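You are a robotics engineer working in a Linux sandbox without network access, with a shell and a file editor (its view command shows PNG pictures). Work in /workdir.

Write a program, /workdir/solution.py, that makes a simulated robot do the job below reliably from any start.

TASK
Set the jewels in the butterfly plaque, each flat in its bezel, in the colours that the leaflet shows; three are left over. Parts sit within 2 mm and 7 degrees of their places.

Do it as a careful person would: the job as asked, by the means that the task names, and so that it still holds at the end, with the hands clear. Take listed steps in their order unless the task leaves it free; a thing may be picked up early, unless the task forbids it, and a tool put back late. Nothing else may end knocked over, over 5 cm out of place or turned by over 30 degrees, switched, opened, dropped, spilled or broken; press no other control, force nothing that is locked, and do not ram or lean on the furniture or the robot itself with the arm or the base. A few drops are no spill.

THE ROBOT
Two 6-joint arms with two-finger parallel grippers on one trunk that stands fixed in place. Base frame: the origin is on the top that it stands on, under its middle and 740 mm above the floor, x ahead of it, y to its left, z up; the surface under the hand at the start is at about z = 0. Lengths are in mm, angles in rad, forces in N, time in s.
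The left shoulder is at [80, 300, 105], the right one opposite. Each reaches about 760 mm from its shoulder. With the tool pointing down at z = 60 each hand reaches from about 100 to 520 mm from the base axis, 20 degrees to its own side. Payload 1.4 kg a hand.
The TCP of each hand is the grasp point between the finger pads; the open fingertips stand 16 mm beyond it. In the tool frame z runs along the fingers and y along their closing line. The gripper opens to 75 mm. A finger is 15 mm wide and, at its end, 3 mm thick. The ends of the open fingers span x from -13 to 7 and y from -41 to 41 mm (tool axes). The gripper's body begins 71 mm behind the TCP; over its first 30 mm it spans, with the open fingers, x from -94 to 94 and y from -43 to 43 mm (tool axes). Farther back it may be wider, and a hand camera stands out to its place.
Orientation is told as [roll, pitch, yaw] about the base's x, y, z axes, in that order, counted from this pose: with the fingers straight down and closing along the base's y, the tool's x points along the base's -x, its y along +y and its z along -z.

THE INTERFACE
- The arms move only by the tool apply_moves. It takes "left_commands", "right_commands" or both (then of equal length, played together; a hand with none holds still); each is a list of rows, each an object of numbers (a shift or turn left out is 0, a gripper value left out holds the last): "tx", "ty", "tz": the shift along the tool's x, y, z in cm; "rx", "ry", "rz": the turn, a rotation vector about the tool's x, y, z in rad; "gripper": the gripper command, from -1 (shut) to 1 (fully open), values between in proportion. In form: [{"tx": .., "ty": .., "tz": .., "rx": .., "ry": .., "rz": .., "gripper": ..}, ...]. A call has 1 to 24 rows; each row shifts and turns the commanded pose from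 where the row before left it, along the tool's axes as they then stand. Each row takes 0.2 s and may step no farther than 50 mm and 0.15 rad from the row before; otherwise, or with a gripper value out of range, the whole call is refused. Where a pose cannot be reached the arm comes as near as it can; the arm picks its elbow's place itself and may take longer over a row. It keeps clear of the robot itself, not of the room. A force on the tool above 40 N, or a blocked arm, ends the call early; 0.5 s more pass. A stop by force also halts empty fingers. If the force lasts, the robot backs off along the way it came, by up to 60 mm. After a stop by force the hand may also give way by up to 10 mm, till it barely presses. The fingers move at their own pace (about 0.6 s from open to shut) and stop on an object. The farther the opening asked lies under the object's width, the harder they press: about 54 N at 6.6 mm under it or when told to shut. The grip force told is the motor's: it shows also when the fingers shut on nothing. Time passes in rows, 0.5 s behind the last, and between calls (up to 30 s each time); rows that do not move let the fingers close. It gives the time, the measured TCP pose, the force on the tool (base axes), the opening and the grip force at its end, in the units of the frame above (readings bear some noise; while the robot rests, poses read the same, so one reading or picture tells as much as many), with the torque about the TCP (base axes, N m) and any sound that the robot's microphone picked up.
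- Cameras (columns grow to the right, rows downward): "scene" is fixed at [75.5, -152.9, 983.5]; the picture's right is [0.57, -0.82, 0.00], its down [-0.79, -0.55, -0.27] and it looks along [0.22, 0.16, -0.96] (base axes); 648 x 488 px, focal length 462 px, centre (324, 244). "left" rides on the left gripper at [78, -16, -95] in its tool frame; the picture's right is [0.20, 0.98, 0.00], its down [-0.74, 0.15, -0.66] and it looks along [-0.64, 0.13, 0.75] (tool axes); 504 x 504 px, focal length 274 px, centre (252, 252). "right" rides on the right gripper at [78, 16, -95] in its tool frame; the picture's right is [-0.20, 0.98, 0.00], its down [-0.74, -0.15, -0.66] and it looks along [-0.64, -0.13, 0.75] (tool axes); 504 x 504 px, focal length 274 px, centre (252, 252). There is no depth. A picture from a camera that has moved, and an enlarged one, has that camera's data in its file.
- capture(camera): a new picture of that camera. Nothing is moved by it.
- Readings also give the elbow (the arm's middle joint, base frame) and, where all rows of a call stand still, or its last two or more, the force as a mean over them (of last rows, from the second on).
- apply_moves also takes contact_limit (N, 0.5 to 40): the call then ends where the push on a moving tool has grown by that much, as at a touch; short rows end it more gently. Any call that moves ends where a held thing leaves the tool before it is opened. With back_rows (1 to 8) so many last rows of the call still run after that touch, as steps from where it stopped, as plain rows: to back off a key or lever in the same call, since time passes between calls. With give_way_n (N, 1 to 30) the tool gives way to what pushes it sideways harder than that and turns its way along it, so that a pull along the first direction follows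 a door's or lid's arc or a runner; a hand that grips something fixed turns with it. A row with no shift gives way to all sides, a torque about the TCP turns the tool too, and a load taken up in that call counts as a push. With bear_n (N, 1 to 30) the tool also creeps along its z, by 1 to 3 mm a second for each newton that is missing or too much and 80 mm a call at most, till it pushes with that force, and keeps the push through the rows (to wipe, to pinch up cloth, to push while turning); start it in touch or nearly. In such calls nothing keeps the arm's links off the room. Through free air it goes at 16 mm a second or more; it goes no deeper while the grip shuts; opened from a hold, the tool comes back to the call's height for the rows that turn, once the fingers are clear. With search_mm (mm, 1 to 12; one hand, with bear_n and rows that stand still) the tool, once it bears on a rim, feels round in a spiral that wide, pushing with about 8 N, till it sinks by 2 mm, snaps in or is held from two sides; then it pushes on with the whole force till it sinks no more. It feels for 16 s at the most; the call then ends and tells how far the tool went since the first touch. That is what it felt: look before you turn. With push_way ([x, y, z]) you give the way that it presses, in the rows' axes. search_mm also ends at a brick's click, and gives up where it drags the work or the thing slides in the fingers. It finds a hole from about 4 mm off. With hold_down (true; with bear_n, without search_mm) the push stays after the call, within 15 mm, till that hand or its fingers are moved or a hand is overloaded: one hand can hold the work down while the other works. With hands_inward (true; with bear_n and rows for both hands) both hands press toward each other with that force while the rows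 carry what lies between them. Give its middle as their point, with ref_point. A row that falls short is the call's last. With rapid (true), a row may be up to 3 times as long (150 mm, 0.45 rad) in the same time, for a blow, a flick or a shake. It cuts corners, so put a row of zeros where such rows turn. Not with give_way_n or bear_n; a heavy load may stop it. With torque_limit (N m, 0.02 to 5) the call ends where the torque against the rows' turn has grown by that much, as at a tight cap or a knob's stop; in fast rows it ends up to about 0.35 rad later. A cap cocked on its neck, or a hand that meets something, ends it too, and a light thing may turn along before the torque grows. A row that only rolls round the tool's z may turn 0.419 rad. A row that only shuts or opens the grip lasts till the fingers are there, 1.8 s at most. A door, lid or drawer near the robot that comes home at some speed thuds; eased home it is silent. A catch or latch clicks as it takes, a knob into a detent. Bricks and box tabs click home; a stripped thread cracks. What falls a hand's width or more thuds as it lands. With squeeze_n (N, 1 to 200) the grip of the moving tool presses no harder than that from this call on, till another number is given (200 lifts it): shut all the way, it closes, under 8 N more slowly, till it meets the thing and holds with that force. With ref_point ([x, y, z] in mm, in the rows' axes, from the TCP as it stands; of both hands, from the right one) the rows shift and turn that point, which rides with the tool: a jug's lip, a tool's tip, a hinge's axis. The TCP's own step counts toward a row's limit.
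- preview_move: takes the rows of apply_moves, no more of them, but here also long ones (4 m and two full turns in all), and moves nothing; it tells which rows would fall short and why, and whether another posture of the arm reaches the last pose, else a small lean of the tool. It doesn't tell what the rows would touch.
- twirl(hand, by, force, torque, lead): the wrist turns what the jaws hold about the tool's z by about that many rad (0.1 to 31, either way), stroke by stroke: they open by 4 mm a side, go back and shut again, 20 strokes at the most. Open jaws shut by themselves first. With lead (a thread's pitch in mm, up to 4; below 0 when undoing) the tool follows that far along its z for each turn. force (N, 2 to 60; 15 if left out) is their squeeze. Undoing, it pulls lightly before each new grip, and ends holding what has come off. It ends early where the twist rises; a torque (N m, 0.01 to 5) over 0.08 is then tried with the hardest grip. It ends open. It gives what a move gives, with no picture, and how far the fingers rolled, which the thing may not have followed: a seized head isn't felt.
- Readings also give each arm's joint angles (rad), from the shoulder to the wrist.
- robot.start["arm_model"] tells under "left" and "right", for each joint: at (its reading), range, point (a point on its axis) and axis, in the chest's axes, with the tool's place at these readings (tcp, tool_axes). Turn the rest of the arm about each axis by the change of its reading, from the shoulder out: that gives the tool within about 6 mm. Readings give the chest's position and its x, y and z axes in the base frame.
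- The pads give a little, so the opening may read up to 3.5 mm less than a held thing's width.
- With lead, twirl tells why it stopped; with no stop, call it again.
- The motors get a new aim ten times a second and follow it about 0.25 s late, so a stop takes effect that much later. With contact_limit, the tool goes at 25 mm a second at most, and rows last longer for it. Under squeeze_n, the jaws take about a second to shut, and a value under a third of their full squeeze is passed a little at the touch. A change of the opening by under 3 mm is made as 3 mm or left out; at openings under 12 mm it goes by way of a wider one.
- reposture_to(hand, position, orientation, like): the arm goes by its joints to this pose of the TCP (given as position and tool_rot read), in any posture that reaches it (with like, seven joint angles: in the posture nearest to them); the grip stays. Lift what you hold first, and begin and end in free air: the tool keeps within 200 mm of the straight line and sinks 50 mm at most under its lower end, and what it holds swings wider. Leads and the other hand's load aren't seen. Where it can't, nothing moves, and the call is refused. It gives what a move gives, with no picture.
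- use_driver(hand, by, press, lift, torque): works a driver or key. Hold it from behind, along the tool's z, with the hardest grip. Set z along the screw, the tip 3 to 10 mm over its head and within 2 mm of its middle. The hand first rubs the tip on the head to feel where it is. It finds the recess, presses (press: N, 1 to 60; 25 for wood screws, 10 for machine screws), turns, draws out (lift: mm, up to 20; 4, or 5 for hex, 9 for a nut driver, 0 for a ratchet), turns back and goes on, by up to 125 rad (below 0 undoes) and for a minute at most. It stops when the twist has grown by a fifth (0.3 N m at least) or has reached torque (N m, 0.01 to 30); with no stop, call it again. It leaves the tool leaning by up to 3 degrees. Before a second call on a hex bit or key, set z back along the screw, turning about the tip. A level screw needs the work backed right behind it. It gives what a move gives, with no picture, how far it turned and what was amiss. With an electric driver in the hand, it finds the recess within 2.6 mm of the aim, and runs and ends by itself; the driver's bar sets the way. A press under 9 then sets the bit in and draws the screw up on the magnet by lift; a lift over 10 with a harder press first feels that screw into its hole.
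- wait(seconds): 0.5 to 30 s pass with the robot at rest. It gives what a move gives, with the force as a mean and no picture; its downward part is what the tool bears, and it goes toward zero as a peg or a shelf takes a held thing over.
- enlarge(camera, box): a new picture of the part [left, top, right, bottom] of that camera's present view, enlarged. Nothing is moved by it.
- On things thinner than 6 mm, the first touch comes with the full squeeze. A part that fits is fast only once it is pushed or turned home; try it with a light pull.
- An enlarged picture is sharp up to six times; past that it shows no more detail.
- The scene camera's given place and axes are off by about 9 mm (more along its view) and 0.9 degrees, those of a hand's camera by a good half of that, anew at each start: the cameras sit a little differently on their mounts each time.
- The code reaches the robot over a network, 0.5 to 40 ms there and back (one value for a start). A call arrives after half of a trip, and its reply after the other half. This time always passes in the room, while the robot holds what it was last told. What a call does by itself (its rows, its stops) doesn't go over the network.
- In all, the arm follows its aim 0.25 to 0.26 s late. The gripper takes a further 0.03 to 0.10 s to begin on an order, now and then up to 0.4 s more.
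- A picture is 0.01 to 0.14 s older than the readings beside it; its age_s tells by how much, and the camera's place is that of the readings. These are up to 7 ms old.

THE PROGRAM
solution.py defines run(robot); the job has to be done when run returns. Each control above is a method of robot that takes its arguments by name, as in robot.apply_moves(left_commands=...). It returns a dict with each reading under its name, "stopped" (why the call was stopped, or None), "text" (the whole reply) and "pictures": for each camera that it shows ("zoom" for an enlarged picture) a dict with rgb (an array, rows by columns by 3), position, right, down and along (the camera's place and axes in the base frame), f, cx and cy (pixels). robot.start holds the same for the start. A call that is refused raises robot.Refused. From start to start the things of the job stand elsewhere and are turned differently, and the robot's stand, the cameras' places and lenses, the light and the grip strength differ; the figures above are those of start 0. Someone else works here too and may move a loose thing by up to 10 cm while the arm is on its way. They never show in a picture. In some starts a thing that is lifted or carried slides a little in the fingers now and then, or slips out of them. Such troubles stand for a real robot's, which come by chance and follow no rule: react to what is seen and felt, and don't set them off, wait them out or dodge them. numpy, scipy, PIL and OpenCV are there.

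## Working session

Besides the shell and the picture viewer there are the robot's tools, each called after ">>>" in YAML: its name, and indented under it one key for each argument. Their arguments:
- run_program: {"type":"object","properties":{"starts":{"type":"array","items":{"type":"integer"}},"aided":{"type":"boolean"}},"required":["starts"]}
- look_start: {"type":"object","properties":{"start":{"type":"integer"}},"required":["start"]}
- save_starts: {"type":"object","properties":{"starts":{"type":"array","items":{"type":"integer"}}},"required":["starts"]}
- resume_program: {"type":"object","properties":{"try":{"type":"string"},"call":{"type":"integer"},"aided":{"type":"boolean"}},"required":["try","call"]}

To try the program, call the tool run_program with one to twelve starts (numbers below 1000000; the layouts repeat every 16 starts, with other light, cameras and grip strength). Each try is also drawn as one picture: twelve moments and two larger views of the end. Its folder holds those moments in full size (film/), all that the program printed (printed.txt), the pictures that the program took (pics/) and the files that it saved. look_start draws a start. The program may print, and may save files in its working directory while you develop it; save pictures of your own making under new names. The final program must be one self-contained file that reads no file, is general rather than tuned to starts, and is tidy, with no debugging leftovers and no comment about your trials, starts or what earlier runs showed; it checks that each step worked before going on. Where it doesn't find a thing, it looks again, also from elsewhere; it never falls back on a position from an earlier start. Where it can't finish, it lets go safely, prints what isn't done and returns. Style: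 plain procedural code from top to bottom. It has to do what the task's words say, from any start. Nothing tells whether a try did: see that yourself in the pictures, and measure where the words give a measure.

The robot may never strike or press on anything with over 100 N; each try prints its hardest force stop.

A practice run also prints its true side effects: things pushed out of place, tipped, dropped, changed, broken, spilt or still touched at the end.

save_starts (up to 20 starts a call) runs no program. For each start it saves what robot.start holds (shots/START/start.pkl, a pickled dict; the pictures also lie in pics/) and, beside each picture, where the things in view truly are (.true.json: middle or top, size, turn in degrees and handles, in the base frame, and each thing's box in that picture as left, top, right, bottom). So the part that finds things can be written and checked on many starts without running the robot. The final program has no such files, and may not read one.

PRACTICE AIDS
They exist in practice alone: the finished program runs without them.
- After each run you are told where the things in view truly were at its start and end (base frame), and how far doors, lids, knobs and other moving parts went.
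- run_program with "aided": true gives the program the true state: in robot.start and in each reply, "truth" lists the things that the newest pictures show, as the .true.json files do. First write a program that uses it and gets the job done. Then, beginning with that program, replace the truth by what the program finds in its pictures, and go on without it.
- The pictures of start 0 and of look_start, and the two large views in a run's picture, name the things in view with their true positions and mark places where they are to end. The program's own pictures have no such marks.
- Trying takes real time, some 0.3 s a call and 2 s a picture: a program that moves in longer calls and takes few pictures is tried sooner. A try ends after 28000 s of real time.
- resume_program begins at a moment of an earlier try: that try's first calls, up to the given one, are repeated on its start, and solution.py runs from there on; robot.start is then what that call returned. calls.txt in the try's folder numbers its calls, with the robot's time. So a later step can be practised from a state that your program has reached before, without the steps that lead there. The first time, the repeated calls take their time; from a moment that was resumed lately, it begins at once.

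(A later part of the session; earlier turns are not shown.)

```bash
cd /workdir && cat src/10_models.py src/20_pictures.py src/30_plaque.py
```

```text
"""Set the jewels in the butterfly plaque, in the colours and the order of the leaflet.

Lengths are in mm and angles in rad. Poses are 4 x 4 matrices. The world frame is the base
frame as the scene camera sees it, levelled on the plaque.
"""
from types import SimpleNamespace

import cv2
import numpy as np
from scipy import ndimage
from scipy.spatial.transform import Rotation


# ---------------------------------------------------------------- geometry

def rot_x(a):
    return np.array([[1, 0, 0], [0, np.cos(a), -np.sin(a)], [0, np.sin(a), np.cos(a)]])


def rot_y(a):
    return np.array([[np.cos(a), 0, np.sin(a)], [0, 1, 0], [-np.sin(a), 0, np.cos(a)]])


def rot_z(a):
    return np.array([[np.cos(a), -np.sin(a), 0], [np.sin(a), np.cos(a), 0], [0, 0, 1]])


def pose(position=(0, 0, 0), axes=np.eye(3)):
    T = np.eye(4)
    T[:3, :3], T[:3, 3] = axes, position
    return T


def flat_pose(x, y, z, yaw):
    return pose((x, y, z), rot_z(yaw))


def inverse(T):
    return pose(-T[:3, :3].T @ T[:3, 3], T[:3, :3].T)


def from_vector(v):
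    """Pose from a shift and a rotation vector."""
    return pose(v[:3], cv2.Rodrigues(np.array(v[3:6], float))[0])


def to_vector(T):
    return np.r_[T[:3, 3], Rotation.from_matrix(T[:3, :3]).as_rotvec()]


def carry(T, points):
    return np.asarray(points, float) @ T[:3, :3].T + T[:3, 3]


def raised(T, height):
    return pose((0, 0, height)) @ T


def yaw_of(T):
    return np.arctan2(T[1, 0] - T[0, 1], T[0, 0] + T[1, 1])


def tilt_of(T):
    return np.arccos(np.clip(T[2, 2], -1, 1))


def levelled(T, z):
    return flat_pose(T[0, 3], T[1, 3], z, yaw_of(T))


def apart(A, B):
    """Distance of two poses as seen from above."""
    return np.linalg.norm(A[:2, 3] - B[:2, 3])


def wrapped(angle, period=2 * np.pi):
    return (angle + period / 2) % period - period / 2


def unit(v):
    return v / (np.linalg.norm(v, axis=-1, keepdims=True) + 1e-12)


def at_height(outline, z):
    return np.c_[outline, np.full(len(outline), float(z))]


def points_along(line, step):
    """Evenly spaced points of a polyline, and its direction at each."""
    line = np.array(line, float)
    run_up = np.r_[0, np.cumsum(np.linalg.norm(np.diff(line, axis=0), axis=1))]
    s = np.arange(step / 2, run_up[-1], step)
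    before, after = (np.stack([np.interp(s + d, run_up, c) for c in line.T], -1) for d in (-0.05, 0.05))
    return (before + after) / 2, unit(after - before)


def ellipse(corners, a, b):
    t = np.arange(corners) * 2 * np.pi / corners
    return np.c_[a * np.cos(t), b * np.sin(t)]


def mirrored(half):
    """Closes the upper half of an outline with its mirror image."""
    half = np.array(half, float)
    return np.vstack([half, (half * [1, -1])[half[:, 1] > 0][::-1]])


def widened(outline, by):
    normal = unit((np.roll(outline, -1, 0) - outline)[:, ::-1] * [1, -1])
    before = np.roll(normal, 1, 0)
    return outline + by * (normal + before) / (1 + (normal * before).sum(1))[:, None]


# ---------------------------------------------------------------- the kit

JEWEL_HEIGHT = 15.3
JEWEL_RINGS = [(0, 1), (5, 1), (11, 1), (13.7, 0.82), (JEWEL_HEIGHT, 0.5)]  # height, scale; the foot is grey


def make_shape(name, outline, folds, grips, grip_x=0.0, crown_x=0.0):
    """A faceted jewel. grips lists (yaw of the hand, width) across pairs of parallel sides."""
    n, top = len(outline), len(JEWEL_RINGS) - 1
    corners = np.vstack([at_height((outline - [crown_x, 0]) * s + [crown_x, 0], z) for z, s in JEWEL_RINGS])
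    faces = [list(range(n))[::-1], list(range(top * n, top * n + n))]
    faces += [[k * n + i, k * n + (i + 1) % n, k * n + n + (i + 1) % n, k * n + n + i]
              for k in range(top) for i in range(n)]
    edges = {}
    for index, face in enumerate(faces):
        for a, b in zip(face, face[1:] + face[:1]):
            edges.setdefault((min(a, b), max(a, b)), []).append(index)
    a, b, c = (corners[[face[k] for face in faces]] for k in range(3))
    return SimpleNamespace(
        name=name, outline=outline, folds=folds, grip_x=grip_x, corners=corners, coloured=corners[n:],
        grips=[(np.radians(yaw), width) for yaw, width in grips], ends=corners[np.array(list(edges))],
        edge_faces=np.array(list(edges.values())), face_normals=unit(np.cross(b - a, c - b)), face_points=a)


SHAPES = {shape.name: shape for shape in [
    make_shape("round", ellipse(16, 10.5, 10.5), 16, [(11.25 + 22.5 * k, 20.6) for k in range(16)]),
    make_shape("hexagon", ellipse(6, 12.5, 12.5), 6, [(60 * k, 21.6) for k in range(6)]),
    make_shape("oval", ellipse(14, 16, 11), 2, [(0, 21.4), (180, 21.4)]),
    make_shape("square", mirrored([(9.5, 7.5), (7.5, 9.5), (-7.5, 9.5), (-9.5, 7.5)]), 4,
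               [(90 * k, 19) for k in range(4)]),
    make_shape("oblong", mirrored([(13.5, 5), (9.5, 9), (-9.5, 9), (-13.5, 5)]), 2,
               [(0, 18), (180, 18), (90, 27), (270, 27)]),
    make_shape("marquise", mirrored([(20.1, 0), (12.55, 6.05), (4.55, 8.5), (-4.55, 8.5), (-12.55, 6.05), (-20.1, 0)]),
               2, [(0, 17), (180, 17)]),
    make_shape("teardrop", mirrored([(25.6, 0), (14.7, 8.5), (2.3, 13.5), (-5.1, 13.5), (-11.4, 9.8), (-15, 3.55)]),
               1, [(0, 27), (180, 27)], grip_x=-1.0, crown_x=3.5)]}

HUES = {"red": 357, "orange": 22, "yellow": 45, "green": 135, "teal": 183, "blue": 222, "purple": 270, "pink": 333}

TRAY_FLOOR, TRAY_HALF = 4.0, np.array([145.0, 82.5])
PLAQUE_TOP, PLAQUE_HALF, BEZEL_HEIGHT = 20.0, np.array([135.0, 100.0]), 4.0

# The plaque's frame lies on its face, with y toward the head. Its bezels, in the order of the leaflet:
BEZELS = [("marquise", 0, -42, 90), ("oblong", 0, 8, 90), ("round", 0, 46, 90),
          ("hexagon", -100, 20, 165), ("hexagon", 100, 20, 15), ("round", -92, 66, 0), ("round", 92, 66, 0),
          ("teardrop", -53, 32, -32), ("teardrop", 53, 32, 212),
          ("square", -81, -62, 220), ("square", 81, -62, -40), ("oval", -44, -32, 220), ("oval", 44, -32, -40)]
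SEATS = [flat_pose(x, y, 0, np.radians(yaw)) for _, x, y, yaw in BEZELS]

# The lines printed on its right half; the left half mirrors them.
UPPER_WING = [(13.2, 23.0), (28.6, 54.9), (29.9, 57.0), (31.6, 58.8), (34.1, 60.5), (80.3, 89.3), (84.5, 91.0),
              (88.1, 91.4), (90.1, 91.2), (109.3, 87.6), (112.0, 86.5), (114.1, 85.1), (116.1, 83.0), (118.0, 80.1),
              (119.2, 76.8), (125.5, 25.3), (125.4, 21.8), (124.9, 19.4), (124.0, 17.1), (114.2, 2.3), (111.5, -0.7),
              (107.9, -2.9), (105.0, -3.6), (103.0, -3.8), (24.7, -2.1), (22.7, -1.7), (19.0, 0.0), (16.7, 1.8),
              (14.4, 4.5)]
LOWER_WING = [(17.1, -12.0), (19.7, -9.7), (21.4, -8.7), (24.2, -7.6), (27.3, -7.2), (65.7, -9.6), (68.6, -10.4),
              (72.1, -12.3), (100.0, -40.8), (101.3, -42.4), (102.5, -44.6), (103.3, -47.0), (103.8, -49.9),
              (102.6, -70.8), (101.4, -75.6), (99.4, -79.0), (96.5, -81.5), (94.3, -82.7), (91.1, -83.8),
              (70.0, -87.3), (65.5, -86.6), (61.1, -84.1), (27.3, -58.4), (25.5, -56.9), (23.8, -54.4),
              (23.0, -52.7), (14.1, -24.6), (13.6, -21.1), (13.9, -18.2), (15.4, -14.4), (17.1, -12.0)]
FEELER = [(3.5, 61.8), (4.6, 66.1), (6.6, 70.1), (8.8, 73.5), (11.7, 76.9), (15.7, 80.7), (19.5, 83.9), (24.4, 87.5)]
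BORDER = [(0, 94.2), (123.8, 94.2), (125.9, 93.8), (127.7, 92.6), (128.9, 90.8), (129.25, 88.8), (129.25, -88.9),
          (128.9, -90.9), (127.7, -92.7), (125.9, -93.9), (123.8, -94.3), (0, -94.3)]
LINE_POINTS, LINE_WAYS = (np.vstack(part) for part in zip(*[
    points_along(at_height(np.array(line) * [side, 1], 0), 2.0)
    for line in (UPPER_WING, LOWER_WING, FEELER, BORDER) for side in (1, -1)]))
RIM_POINTS = np.vstack([
    carry(seat, points_along(at_height(widened(SHAPES[bezel[0]].outline, 2.0), 2)[np.r_[:len(SHAPES[bezel[0]].outline), 0]], 5.0)[0])
    for bezel, seat in zip(BEZELS, SEATS)])


# ---------------------------------------------------------------- pictures

def given_camera(picture):
    axes = np.array([picture["right"], picture["down"], picture["along"]]).T
    return pose(picture["position"], Rotation.from_matrix(axes).as_matrix())


def project(picture, points):
    """Pixels of points that are given in the camera's frame."""
    depth = np.maximum(points[..., 2:], 1.0)
    return points[..., :2] / depth * picture["f"] + [picture["cx"] - 0.5, picture["cy"] - 0.5]


def on_level(picture, camera, pixels, z):
    """Where the rays through pixels meet the height z."""
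    flat = (np.asarray(pixels, float) - [picture["cx"] - 0.5, picture["cy"] - 0.5]) / picture["f"]
    rays = np.concatenate([flat, np.ones_like(flat[..., :1])], -1) @ camera[:3, :3].T
    return camera[:3, 3] + rays * (z - camera[2, 3]) / np.minimum(rays[..., 2:], -1e-3)


def in_picture(picture, pixels, border=0):
    rows, columns = picture["rgb"].shape[:2]
    return ((pixels >= border) & (pixels <= [columns - 1 - border, rows - 1 - border])).all(-1)


def sample(image, pixels):
    if image.ndim == 3:
        return np.stack([sample(channel, pixels) for channel in np.moveaxis(image, 2, 0)], -1)
    return ndimage.map_coordinates(image, [pixels[..., 1], pixels[..., 0]], order=1, mode="nearest")


def blurred(image, sigma):
    return cv2.GaussianBlur(image.astype(np.float32), (0, 0), sigma)


def disc(size):
    return cv2.getStructuringElement(cv2.MORPH_ELLIPSE, (int(size) | 1, int(size) | 1))


def paint_hull(mask, pixels, value=1):
    hull = cv2.convexHull(np.clip(pixels * 8, -1e5, 1e5).round().astype(np.int32))
    return cv2.fillConvexPoly(mask, hull, value, shift=3)


def take_picture(robot, camera, around=None, least=84):
    """The whole view of a camera, or the part of it that holds some pixels."""
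    if around is None:
        return robot.capture(camera=camera)["pictures"][camera]
    size = np.array(robot.start["pictures"][camera]["rgb"].shape[1::-1])
    low, high = np.min(around, 0), np.max(around, 0)
    half = size / 2 * np.clip(max((np.maximum(high - low, least) / size)), 1 / 6, 1)
    middle = np.clip((low + high) / 2, half, size - half)
    box = [int(round(v)) for v in (*(middle - half), *(middle + half))]
    return robot.enlarge(camera=camera, box=box)["pictures"]["zoom"]


def search_pose(score, spread, first=3000, rounds=(1, 0.45, 0.2, 0.1, 0.05)):
    """Random search, from coarse to fine, for the small motion with the best score(motions, coarseness)."""
    random, best = np.random.default_rng(0), np.zeros((1, 6))
    for coarseness in rounds:
        count = first if coarseness == rounds[0] else first // 3
        motions = best[random.integers(len(best), size=count)] + random.normal(size=(count, 6)) * spread * coarseness
        motions[:len(best)] = best
        best = motions[np.argsort(-score(motions, coarseness))[:25]]
    return from_vector(best[0])


def moved_points(motions, points):
    turns = Rotation.from_rotvec(motions[:, 3:]).as_matrix()
    return np.einsum("nij,pj->npi", turns, points, optimize=True) + motions[:, None, :3]


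def fit_pose(picture, X, points, pixels, normals, weights, tolerance, prior, spread):
    """Moves the pose X (in the camera's frame) till points of the thing fall on the lines found for them.

    Returns the pose, the remaining errors in pixels, and the information matrix in the thing's frame."""
    for _ in range(4):
        seen = carry(X, points)
        errors = ((project(picture, seen) - pixels) * normals).sum(1)
        slope = np.c_[normals, -(normals * seen[:, :2]).sum(1) / seen[:, 2]] * picture["f"] / seen[:, 2:] @ X[:3, :3]
        jacobian = np.c_[slope, np.cross(points, slope)]
        weighted = jacobian.T * weights / (1 + (errors / tolerance) ** 2) ** 2
        information = weighted @ jacobian + np.diag(spread ** -2.0)
        X = X @ from_vector(-np.linalg.solve(information, weighted @ errors + to_vector(inverse(prior) @ X) / spread ** 2))
    return X, errors, information


# ---------------------------------------------------------------- seeing the plaque

def blue_level(picture):
    """Gold rims and printed lines are dark in the blue channel."""
    return np.log(blurred(picture["rgb"][..., 2], 0.6) + 8)


def guess_plaque(picture, camera):
    """Rough pose of the plaque, wherever it lies in a scene picture."""
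    cell, half = 2.5, 70
    x, y = np.meshgrid(np.arange(-50, 650, cell), np.arange(-550, 700, cell))
    pixels = project(picture, carry(inverse(camera), np.stack([x, y, np.full_like(x, PLAQUE_TOP)], -1)))
    top = sample(blurred(picture["rgb"], 0.5), pixels) + 10
    brightness = np.log(top.mean(-1))
    pinkness = np.clip(np.log(top[..., 0] * top[..., 2] / top[..., 1] ** 2), -0.3, 0.3) * (brightness > np.median(brightness))
    lines = np.minimum(cv2.morphologyEx(np.log(top[..., 2]), cv2.MORPH_BLACKHAT, disc(5)), 0.4)
    views = [blurred(view, 1.0) for view in (brightness, pinkness, lines)]
    best = (-np.inf, None)
    for yaw in np.radians(np.arange(0, 360, 4)):
        def cells(points):
            return (np.array(points)[:, :2] @ rot_z(yaw)[:2, :2].T / cell + half).round().astype(np.int32)
        drawn = np.zeros((3, 2 * half + 1, 2 * half + 1), np.float32)
        cv2.fillPoly(drawn[0], [cells(PLAQUE_HALF * [(1, 1), (-1, 1), (-1, -1), (1, -1)])], 1)
        for side in (1, -1):
            cv2.fillPoly(drawn[1], [cells(np.array(UPPER_WING) * [side, 1])], 1)
            cv2.fillPoly(drawn[1], [cells(np.array(LOWER_WING) * [side, 1])], -1)
        drawn[2][tuple(cells(LINE_POINTS).T[::-1])] = 0.5
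        drawn[2][tuple(cells(RIM_POINTS).T[::-1])] = 2
        match = sum(cv2.matchTemplate(view, blurred(part, 1.0), cv2.TM_CCOEFF_NORMED) for view, part in zip(views, drawn))
        row, column = np.unravel_index(match.argmax(), match.shape)
        if match.max() > best[0]:
            best = (match.max(), flat_pose(x[0, column + half], y[row + half, 0], PLAQUE_TOP, yaw))
    return best[1]


def catch_plaque(picture, X, shift, turn):
    """Brings a pose of the plaque that is off by about shift and turn near to what the picture shows."""
    pivot = pose(on_level(picture, inverse(X), np.array(picture["rgb"].shape[1::-1]) * [0.5, 0.35], 0).clip(-100, 100))
    scale = picture["f"] / np.linalg.norm((X @ pivot)[:3, 3])
    rgb = blurred(picture["rgb"], 1.0)
    marks = (cv2.morphologyEx(blue_level(picture), cv2.MORPH_BLACKHAT, disc(8 * scale + 2)) > 0.25) & (rgb[..., 0] > 1.15 * rgb[..., 2])
    distance = cv2.distanceTransform((~marks).astype(np.uint8), cv2.DIST_L2, 3) / scale
    points = np.vstack([LINE_POINTS[::3], RIM_POINTS]) - pivot[:3, 3]

    def score(motions, coarseness):
        pixels = project(picture, carry(X @ pivot, moved_points(motions, points))).round().astype(int)
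        inside = in_picture(picture, pixels)
        gap = distance[pixels[..., 1] * inside, pixels[..., 0] * inside] / (1.5 + 0.7 * shift * coarseness)
        return (inside * np.maximum(0.55 - gap, -0.15)).sum(1)

    return X @ pivot @ search_pose(score, np.r_[shift, shift, shift, turn, turn, turn]) @ inverse(pivot)


def track_plaque(picture, X, tilt_spread=0.1, hidden=None):
    """Fits the printed lines. Returns the plaque's pose in the camera's frame and its covariance, or None."""
    level, prior = blue_level(picture), X
    for reach in (3.0, 2.0, 1.2, 0.8):
        seen = carry(X, LINE_POINTS)
        pixels = project(picture, seen)
        use = in_picture(picture, pixels, 4) & (seen[:, 2] > 30)
        if hidden is not None:
            use &= sample(hidden, pixels) == 0
        if use.sum() < 40:
            return None
        points, ways, pixels = LINE_POINTS[use], LINE_WAYS[use], pixels[use]
        normals = unit(project(picture, carry(X, points + ways)) - pixels)[:, ::-1] * [1, -1]
        across = project(picture, carry(X, points + ways[:, [1, 0, 2]] * [1, -1, 0])) - pixels
        width = np.maximum(1.1 * abs((across * normals).sum(1)), 2.0)[:, None]
        offsets = np.linspace(-1, 1, 49) * (reach + 0.6) * width
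        left, inner_left, inner_right, right = (
            sample(level, pixels[:, None] + normals[:, None] * (offsets + k * width)[..., None]) for k in (-1, -0.2, 0.2, 1))
        line, beside = (inner_left + inner_right) / 2, np.minimum(left, right)
        peak = np.where(abs(offsets) <= reach * width, beside - line, -1).argmax(1)[:, None]
        line_peak, beside_peak, offset_peak = (np.take_along_axis(a, peak, 1) for a in (line, beside, offsets))
        ink = np.maximum((np.exp(line_peak) + np.exp(beside_peak)) / 2 - np.exp(line), 0) * (abs(offsets - offset_peak) < width)
        found = (beside_peak - line_peak)[:, 0] > 0.1
        pixels = pixels + normals * ((ink * offsets).sum(1) / (ink.sum(1) + 1e-9))[:, None]
        X, errors, information = fit_pose(picture, X, points, pixels, normals, found * 2.0, reach * np.median(width) / 2.5,
                                          prior, np.r_[50, 50, 50, tilt_spread, tilt_spread, 0.3])
    matched = found & (abs(errors) < 0.3 * width[:, 0])
    if matched.sum() < max(40, 0.4 * len(matched)):
        return None
    return SimpleNamespace(X=X, covariance=np.linalg.inv(information), share=matched.mean(), count=matched.sum())
```

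```bash
cd /workdir && cat dev/base.py dev/m9.py dev/cal3.py
```

```text
import numpy as np, pickle, time
from scipy.spatial.transform import Rotation as Rot
R0=np.diag([-1.,1.,-1.])
def pose(p,R):
    T=np.eye(4); T[:3,:3]=R; T[:3,3]=p; return T
def rpy_pose(p,rpy): return pose(p,Rot.from_euler('xyz',rpy).as_matrix()@R0)
def read_pose(r,h): return rpy_pose(r[h+'_position'],r[h+'_tool_rot'])
def inv(T): return pose(-T[:3,:3].T@T[:3,3],T[:3,:3].T)
def rows_between(A,B,step=30,turn=0.12,n=None):
    rv=Rot.from_matrix(A[:3,:3].T@B[:3,:3]).as_rotvec()
    d=B[:3,3]-A[:3,3]
    if n is None: n=max(1,int(np.ceil(max(np.linalg.norm(d)/step,np.linalg.norm(rv)/turn))))
    rows=[];R=A[:3,:3]
    for i in range(n):
        t=R.T@d/n/10; r=rv/n
        rows.append(dict(tx=float(t[0]),ty=float(t[1]),tz=float(t[2]),rx=float(r[0]),ry=float(r[1]),rz=float(r[2])))
        R=R@Rot.from_rotvec(r).as_matrix()
    return rows
LOG=[]
def strip(r): return {k:v for k,v in r.items() if k not in('text',)}
class Arm:
    def __init__(s,robot,h):
        s.robot=robot;s.h=h;s.C=read_pose(robot.start,h);s.r=robot.start
    def go(s,T,step=30,turn=0.12,grip=None,n=None,tag='',still=0,**kw):
        rows=rows_between(s.C,T,step,turn,n)+[{} for i in range(still)]
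        if grip is not None: rows[0]['gripper']=grip
        for i in range(0,len(rows),24):
            s.r=s.robot.apply_moves(**{s.h+'_commands':rows[i:i+24]},**kw)
        s.C=T.copy()
        LOG.append(dict(kind='move',h=s.h,C=T.copy(),r=strip(s.r),tag=tag))
        M=read_pose(s.r,s.h)
        print(tag,s.h,'t',s.r['t'],'cmd',T[:3,3].round(1),'err',(M[:3,3]-T[:3,3]).round(1),np.degrees(Rot.from_matrix(M[:3,:3]@T[:3,:3].T).as_rotvec()).round(2),'F',s.r[s.h+'_wrist_force'],s.r['stopped'] or '', s.r.get(s.h+' hand fell short',''))
        return s.r
    def pic(s,box=None,tag='',cam=None):
        cam=cam or s.h
        r=s.robot.capture(camera=cam) if box is None else s.robot.enlarge(camera=cam,box=box)
        p=list(r['pictures'].values())[0]
        LOG.append(dict(kind='pic',h=s.h,cam=cam,pic=p,r=strip(s.r),C=s.C.copy(),tag=tag,truth=r.get('truth')))
        return p
def save(robot): pickle.dump(dict(start=robot.start,log=LOG),open('log.pkl','wb'))
# ---- kinematics: q = (turn, shoulder, elbow, wrist pitch, wrist roll, tool turn), all zero with the upper arm upright and the tool down
BASE={'left':np.array([60.,300.,105.]),'right':np.array([60.,-300.,105.])}
def Rx(a): c,s=np.cos(a),np.sin(a); return np.array([[1,0,0],[0,c,-s],[0,s,c]])
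def Ry(a): c,s=np.cos(a),np.sin(a); return np.array([[c,0,s],[0,1,0],[-s,0,c]])
def Rz(a): c,s=np.cos(a),np.sin(a); return np.array([[c,-s,0],[s,c,0],[0,0,1]])
UP,FORE,WR,TOOL=264.0,np.array([245.,0,60.]),74.0,np.array([44.,0,166.3])
def limits(h):
    lo=np.array([-2.58,-1.536,0.035-np.pi/2,-1.536-np.pi/2,-1.536,-2.059]);hi=np.array([2.58,2.059,3.054-np.pi/2,1.536-np.pi/2,1.536,2.059])
    return lo,hi
def fk(h,q):
    A=Rz(q[0]);R=A@Ry(q[1]+q[2]+q[3])
    W=BASE[h]+A@([20,0,0]+Ry(q[1])@[0,0,UP]+Ry(q[1]+q[2])@FORE)+R@[0,0,-WR]
    R=R@Rx(q[4])@Rz(q[5])@R0
    return pose(W+R@TOOL,R)
def ik(h,T):
    W=T[:3,3]-T[:3,:3]@TOOL-BASE[h]
    q0=np.arctan2(W[1],W[0])
    M=Rz(-q0)@T[:3,:3]@R0
    th=np.arctan2(M[0,2],M[2,2]);q4=-np.arcsin(M[1,2]);q5=np.arctan2(M[1,0],M[1,1])
    x=np.hypot(W[0],W[1])-20+WR*np.sin(th);z=W[2]+WR*np.cos(th)
    L=np.hypot(FORE[0],FORE[2]);d=np.hypot(x,z)
    c=(d*d-UP*UP-L*L)/(2*UP*L)
    if abs(c)>1: return None
    b=np.arccos(c)
    q1=np.arctan2(x,z)-np.arctan2(L*np.sin(b),UP+L*np.cos(b))
    q2=b-np.arctan2(FORE[0],FORE[2])
    return np.array([q0,q1,q2,th-q1-q2,q4,q5])
def margin(h,T):
    q=ik(h,T)
    if q is None: return -1
    lo,hi=limits(h); return min((q-lo).min(),(hi-q).min())
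def qread(r,h):
    a=np.array(r[h+'_joint angles'])[[0,1,3,4,5,6]]-[0,0,np.pi/2,np.pi/2,np.pi/2,0]
    return a*([-1,1,1,1,1,1] if h=='left' else [1,1,1,1,-1,-1])
def jgo(s,T,grip=None,tag='',step=30,turn=0.12,still=0,quiet=True,**kw):
    assert margin(s.h,T)>0.0,(tag,T,ik(s.h,T))
    qa,qb=ik(s.h,s.C),ik(s.h,T)
    n=1
    while True:
        P=[s.C]+[fk(s.h,qa+(qb-qa)*k/n) for k in range(1,n+1)]
        rows=[rows_between(P[i],P[i+1],n=1)[0] for i in range(n)]
        if max(np.linalg.norm([r['tx'],r['ty'],r['tz']]) for r in rows)*10<=step and max(np.linalg.norm([r['rx'],r['ry'],r['rz']]) for r in rows)<=turn: break
        n+=1
    rows+=[{} for i in range(still)]
    if grip is not None: rows[0]['gripper']=grip
    for i in range(0,len(rows),24):
        s.r=s.robot.apply_moves(**{s.h+'_commands':rows[i:i+24]},**kw)
    s.C=T.copy()
    LOG.append(dict(kind='move',h=s.h,C=T.copy(),r=strip(s.r),tag=tag))
    if s.r['stopped'] or 'short' in s.r['text']: print(tag,s.r['stopped'],[l for l in s.r['text'].split('\n') if 'short' in l])
    return s.r
Arm.jgo=jgo
from plq import *
exec(open('/workdir/dev/cal3.py').read())
V=[e for e in pickle.load(open('tmp/views3.pkl','rb')) if e['med']<0.085 and e['tag']=='view']
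D=pickle.load(open('runs/005_start3/log.pkl','rb'))
x=CAL['left'];PL=pose(np.array([240,63,20.])+x[12:15],Rz(np.radians(-84)+x[15]/100))
for e in [e for e in D['log'] if e['kind']=='pic' and e['tag']=='ctx'][::5]:
    p=e['pic'];C=truecam('left',read_pose(e['r'],'left'));X,n,tot,med=fit_lines(p,coarse(p,inv(C)@PL,(4,.02)));V.append(dict(e,X=X))
for e in V: e['X']=e['X'].copy();e['X'][:3,3]/=1.0019
def fk2(h,q,dl):
    A=Rz(q[0]);R=A@Ry(q[1]+q[2]+q[3])
    W=A@([20,0,0]+Ry(q[1])@[0,0,UP+dl[0]]+Ry(q[1]+q[2])@(FORE*(1+dl[1]/252)))+R@[0,0,-WR]
    R=R@Rx(q[4])@Rz(q[5])@R0
    return pose(BASE[h]+dl[2:5],Rot.from_rotvec([dl[5]/100,dl[6]/100,0]).as_matrix())@pose(W+R@TOOL,R)
piv=pose([0,0,135],np.eye(3))
for h in ['left','right']:
    E=[e for e in V if e['h']==h];Q=[ik(h,read_pose(e['r'],h)) for e in E];G=[grav(h,q) for q in Q]
    def err(x,e,q,g):
        pl=pose(np.array([240,63,20.])+x[12:15],Rz(np.radians(-84)+x[15]/100))
        qq=q+x[:6]/100-np.r_[0,x[16:19],0,0]*g/100+x[26:32]*q/100+x[32:38]*np.cos(q)/100
        A=inv(pl)@fk2(h,qq,x[19:26])@nomcam(h)@expv(x[6:12]*[1,1,1,.01,.01,.01])@piv;B=inv(e['X'])@piv
        return np.r_[B[:3,3]-A[:3,3],Rot.from_matrix(B[:3,:3]@A[:3,:3].T).as_rotvec()*200]
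    z=1e-4
    for name,ln,bs,bt,sc,co,sg in [('plain',z,z,z,z,z,1),('len',3,z,z,z,z,1),('base',z,3,z,z,z,1),('tilt',z,3,1,z,z,1),('scale',z,z,z,2,z,1),('scale nosag',z,z,z,2,z,z),('scale+cos',z,z,z,2,2,1),('all',3,3,1,2,2,1)]:
        sig=np.r_[[5]*6,[6]*3,[1]*3,.1,.1,.1,.2,[sg]*3,ln,ln,bs,bs,bs,bt,bt,[sc]*6,[co]*6]
        f=lambda x: np.concatenate([err(x,e,q,g) for e,q,g in zip(E,Q,G)]+[x/sig*0.5])
        r=least_squares(f,np.zeros(38),x_scale=sig);print(h,name,'rms',r.fun[:-38].reshape(-1,6).std(0).round(2),r.x[sig>1e-3][np.r_[0:6,15:(sig>1e-3).sum()]].round(1))
def nomcam(h):
    s=1 if h=='left' else -1
    R=np.array([[0.20*s,0.98,0],[-0.74,0.15*s,-0.66],[-0.64,0.13*s,0.75]]).T
    u,_,v=np.linalg.svd(R);return pose([78,-16*s,-95],u@v)
def logv(T): return np.r_[T[:3,3],Rot.from_matrix(T[:3,:3]).as_rotvec()]
def grav(h,q):
    # potential gradient for point masses on the links (rough), N m
    def U(q):
        T=fk(h,q);e=UP*np.cos(q[1]);w=e+(Ry(q[1]+q[2])@FORE)[2]
        return 9.81e-3*(1.2*e/2+1.0*(e+w)/2+0.5*w+0.8*(T[2,3]-105+tf(pose([0,0,0],T[:3,:3]),np.array([-40,0,-110.]))[2]))
    return np.array([(U(q+d*1e-4)-U(q-d*1e-4))/2e-4 for d in np.eye(6)])

def expv(x): return pose(x[:3],Rot.from_rotvec(x[3:6]).as_matrix())
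def tf(T,P): return P@T[:3,:3].T+T[:3,3]
CAL={'left':np.array([-4.05,-4.08,4.03,-7.57,3.72,3.19,2.33,3.98,7.34,-0.15,-0.19,-0.47,0.5,-0.14,-1.4,-2.54,0.35,0.13,0.96]),
'right':np.array([-1.02,2.31,-6.26,2.46,-1.33,7.29,1.35,-2.35,5.68,0.9,0.56,0.05,-0.45,-0.56,-1.78,-1.71,-0.11,1.15,1.5])}
def truetool(h,T):
    x=CAL[h];q=ik(h,T);return fk(h,q+x[:6]/100-np.r_[0,x[16:19],0,0]*grav(h,q)/100)
def truecam(h,T): return truetool(h,T)@nomcam(h)@expv(CAL[h][6:12]*[1,1,1,.01,.01,.01])
def tocmd(h,T):
    x=CAL[h];q=ik(h,T)
    if q is None: return None
    return fk(h,q-x[:6]/100+np.r_[0,x[16:19],0,0]*grav(h,q)/100)
def tool(p,yaw,pitch=0,roll=0): return pose(p,Rz(yaw)@Ry(pitch)@Rx(roll)@R0)
```

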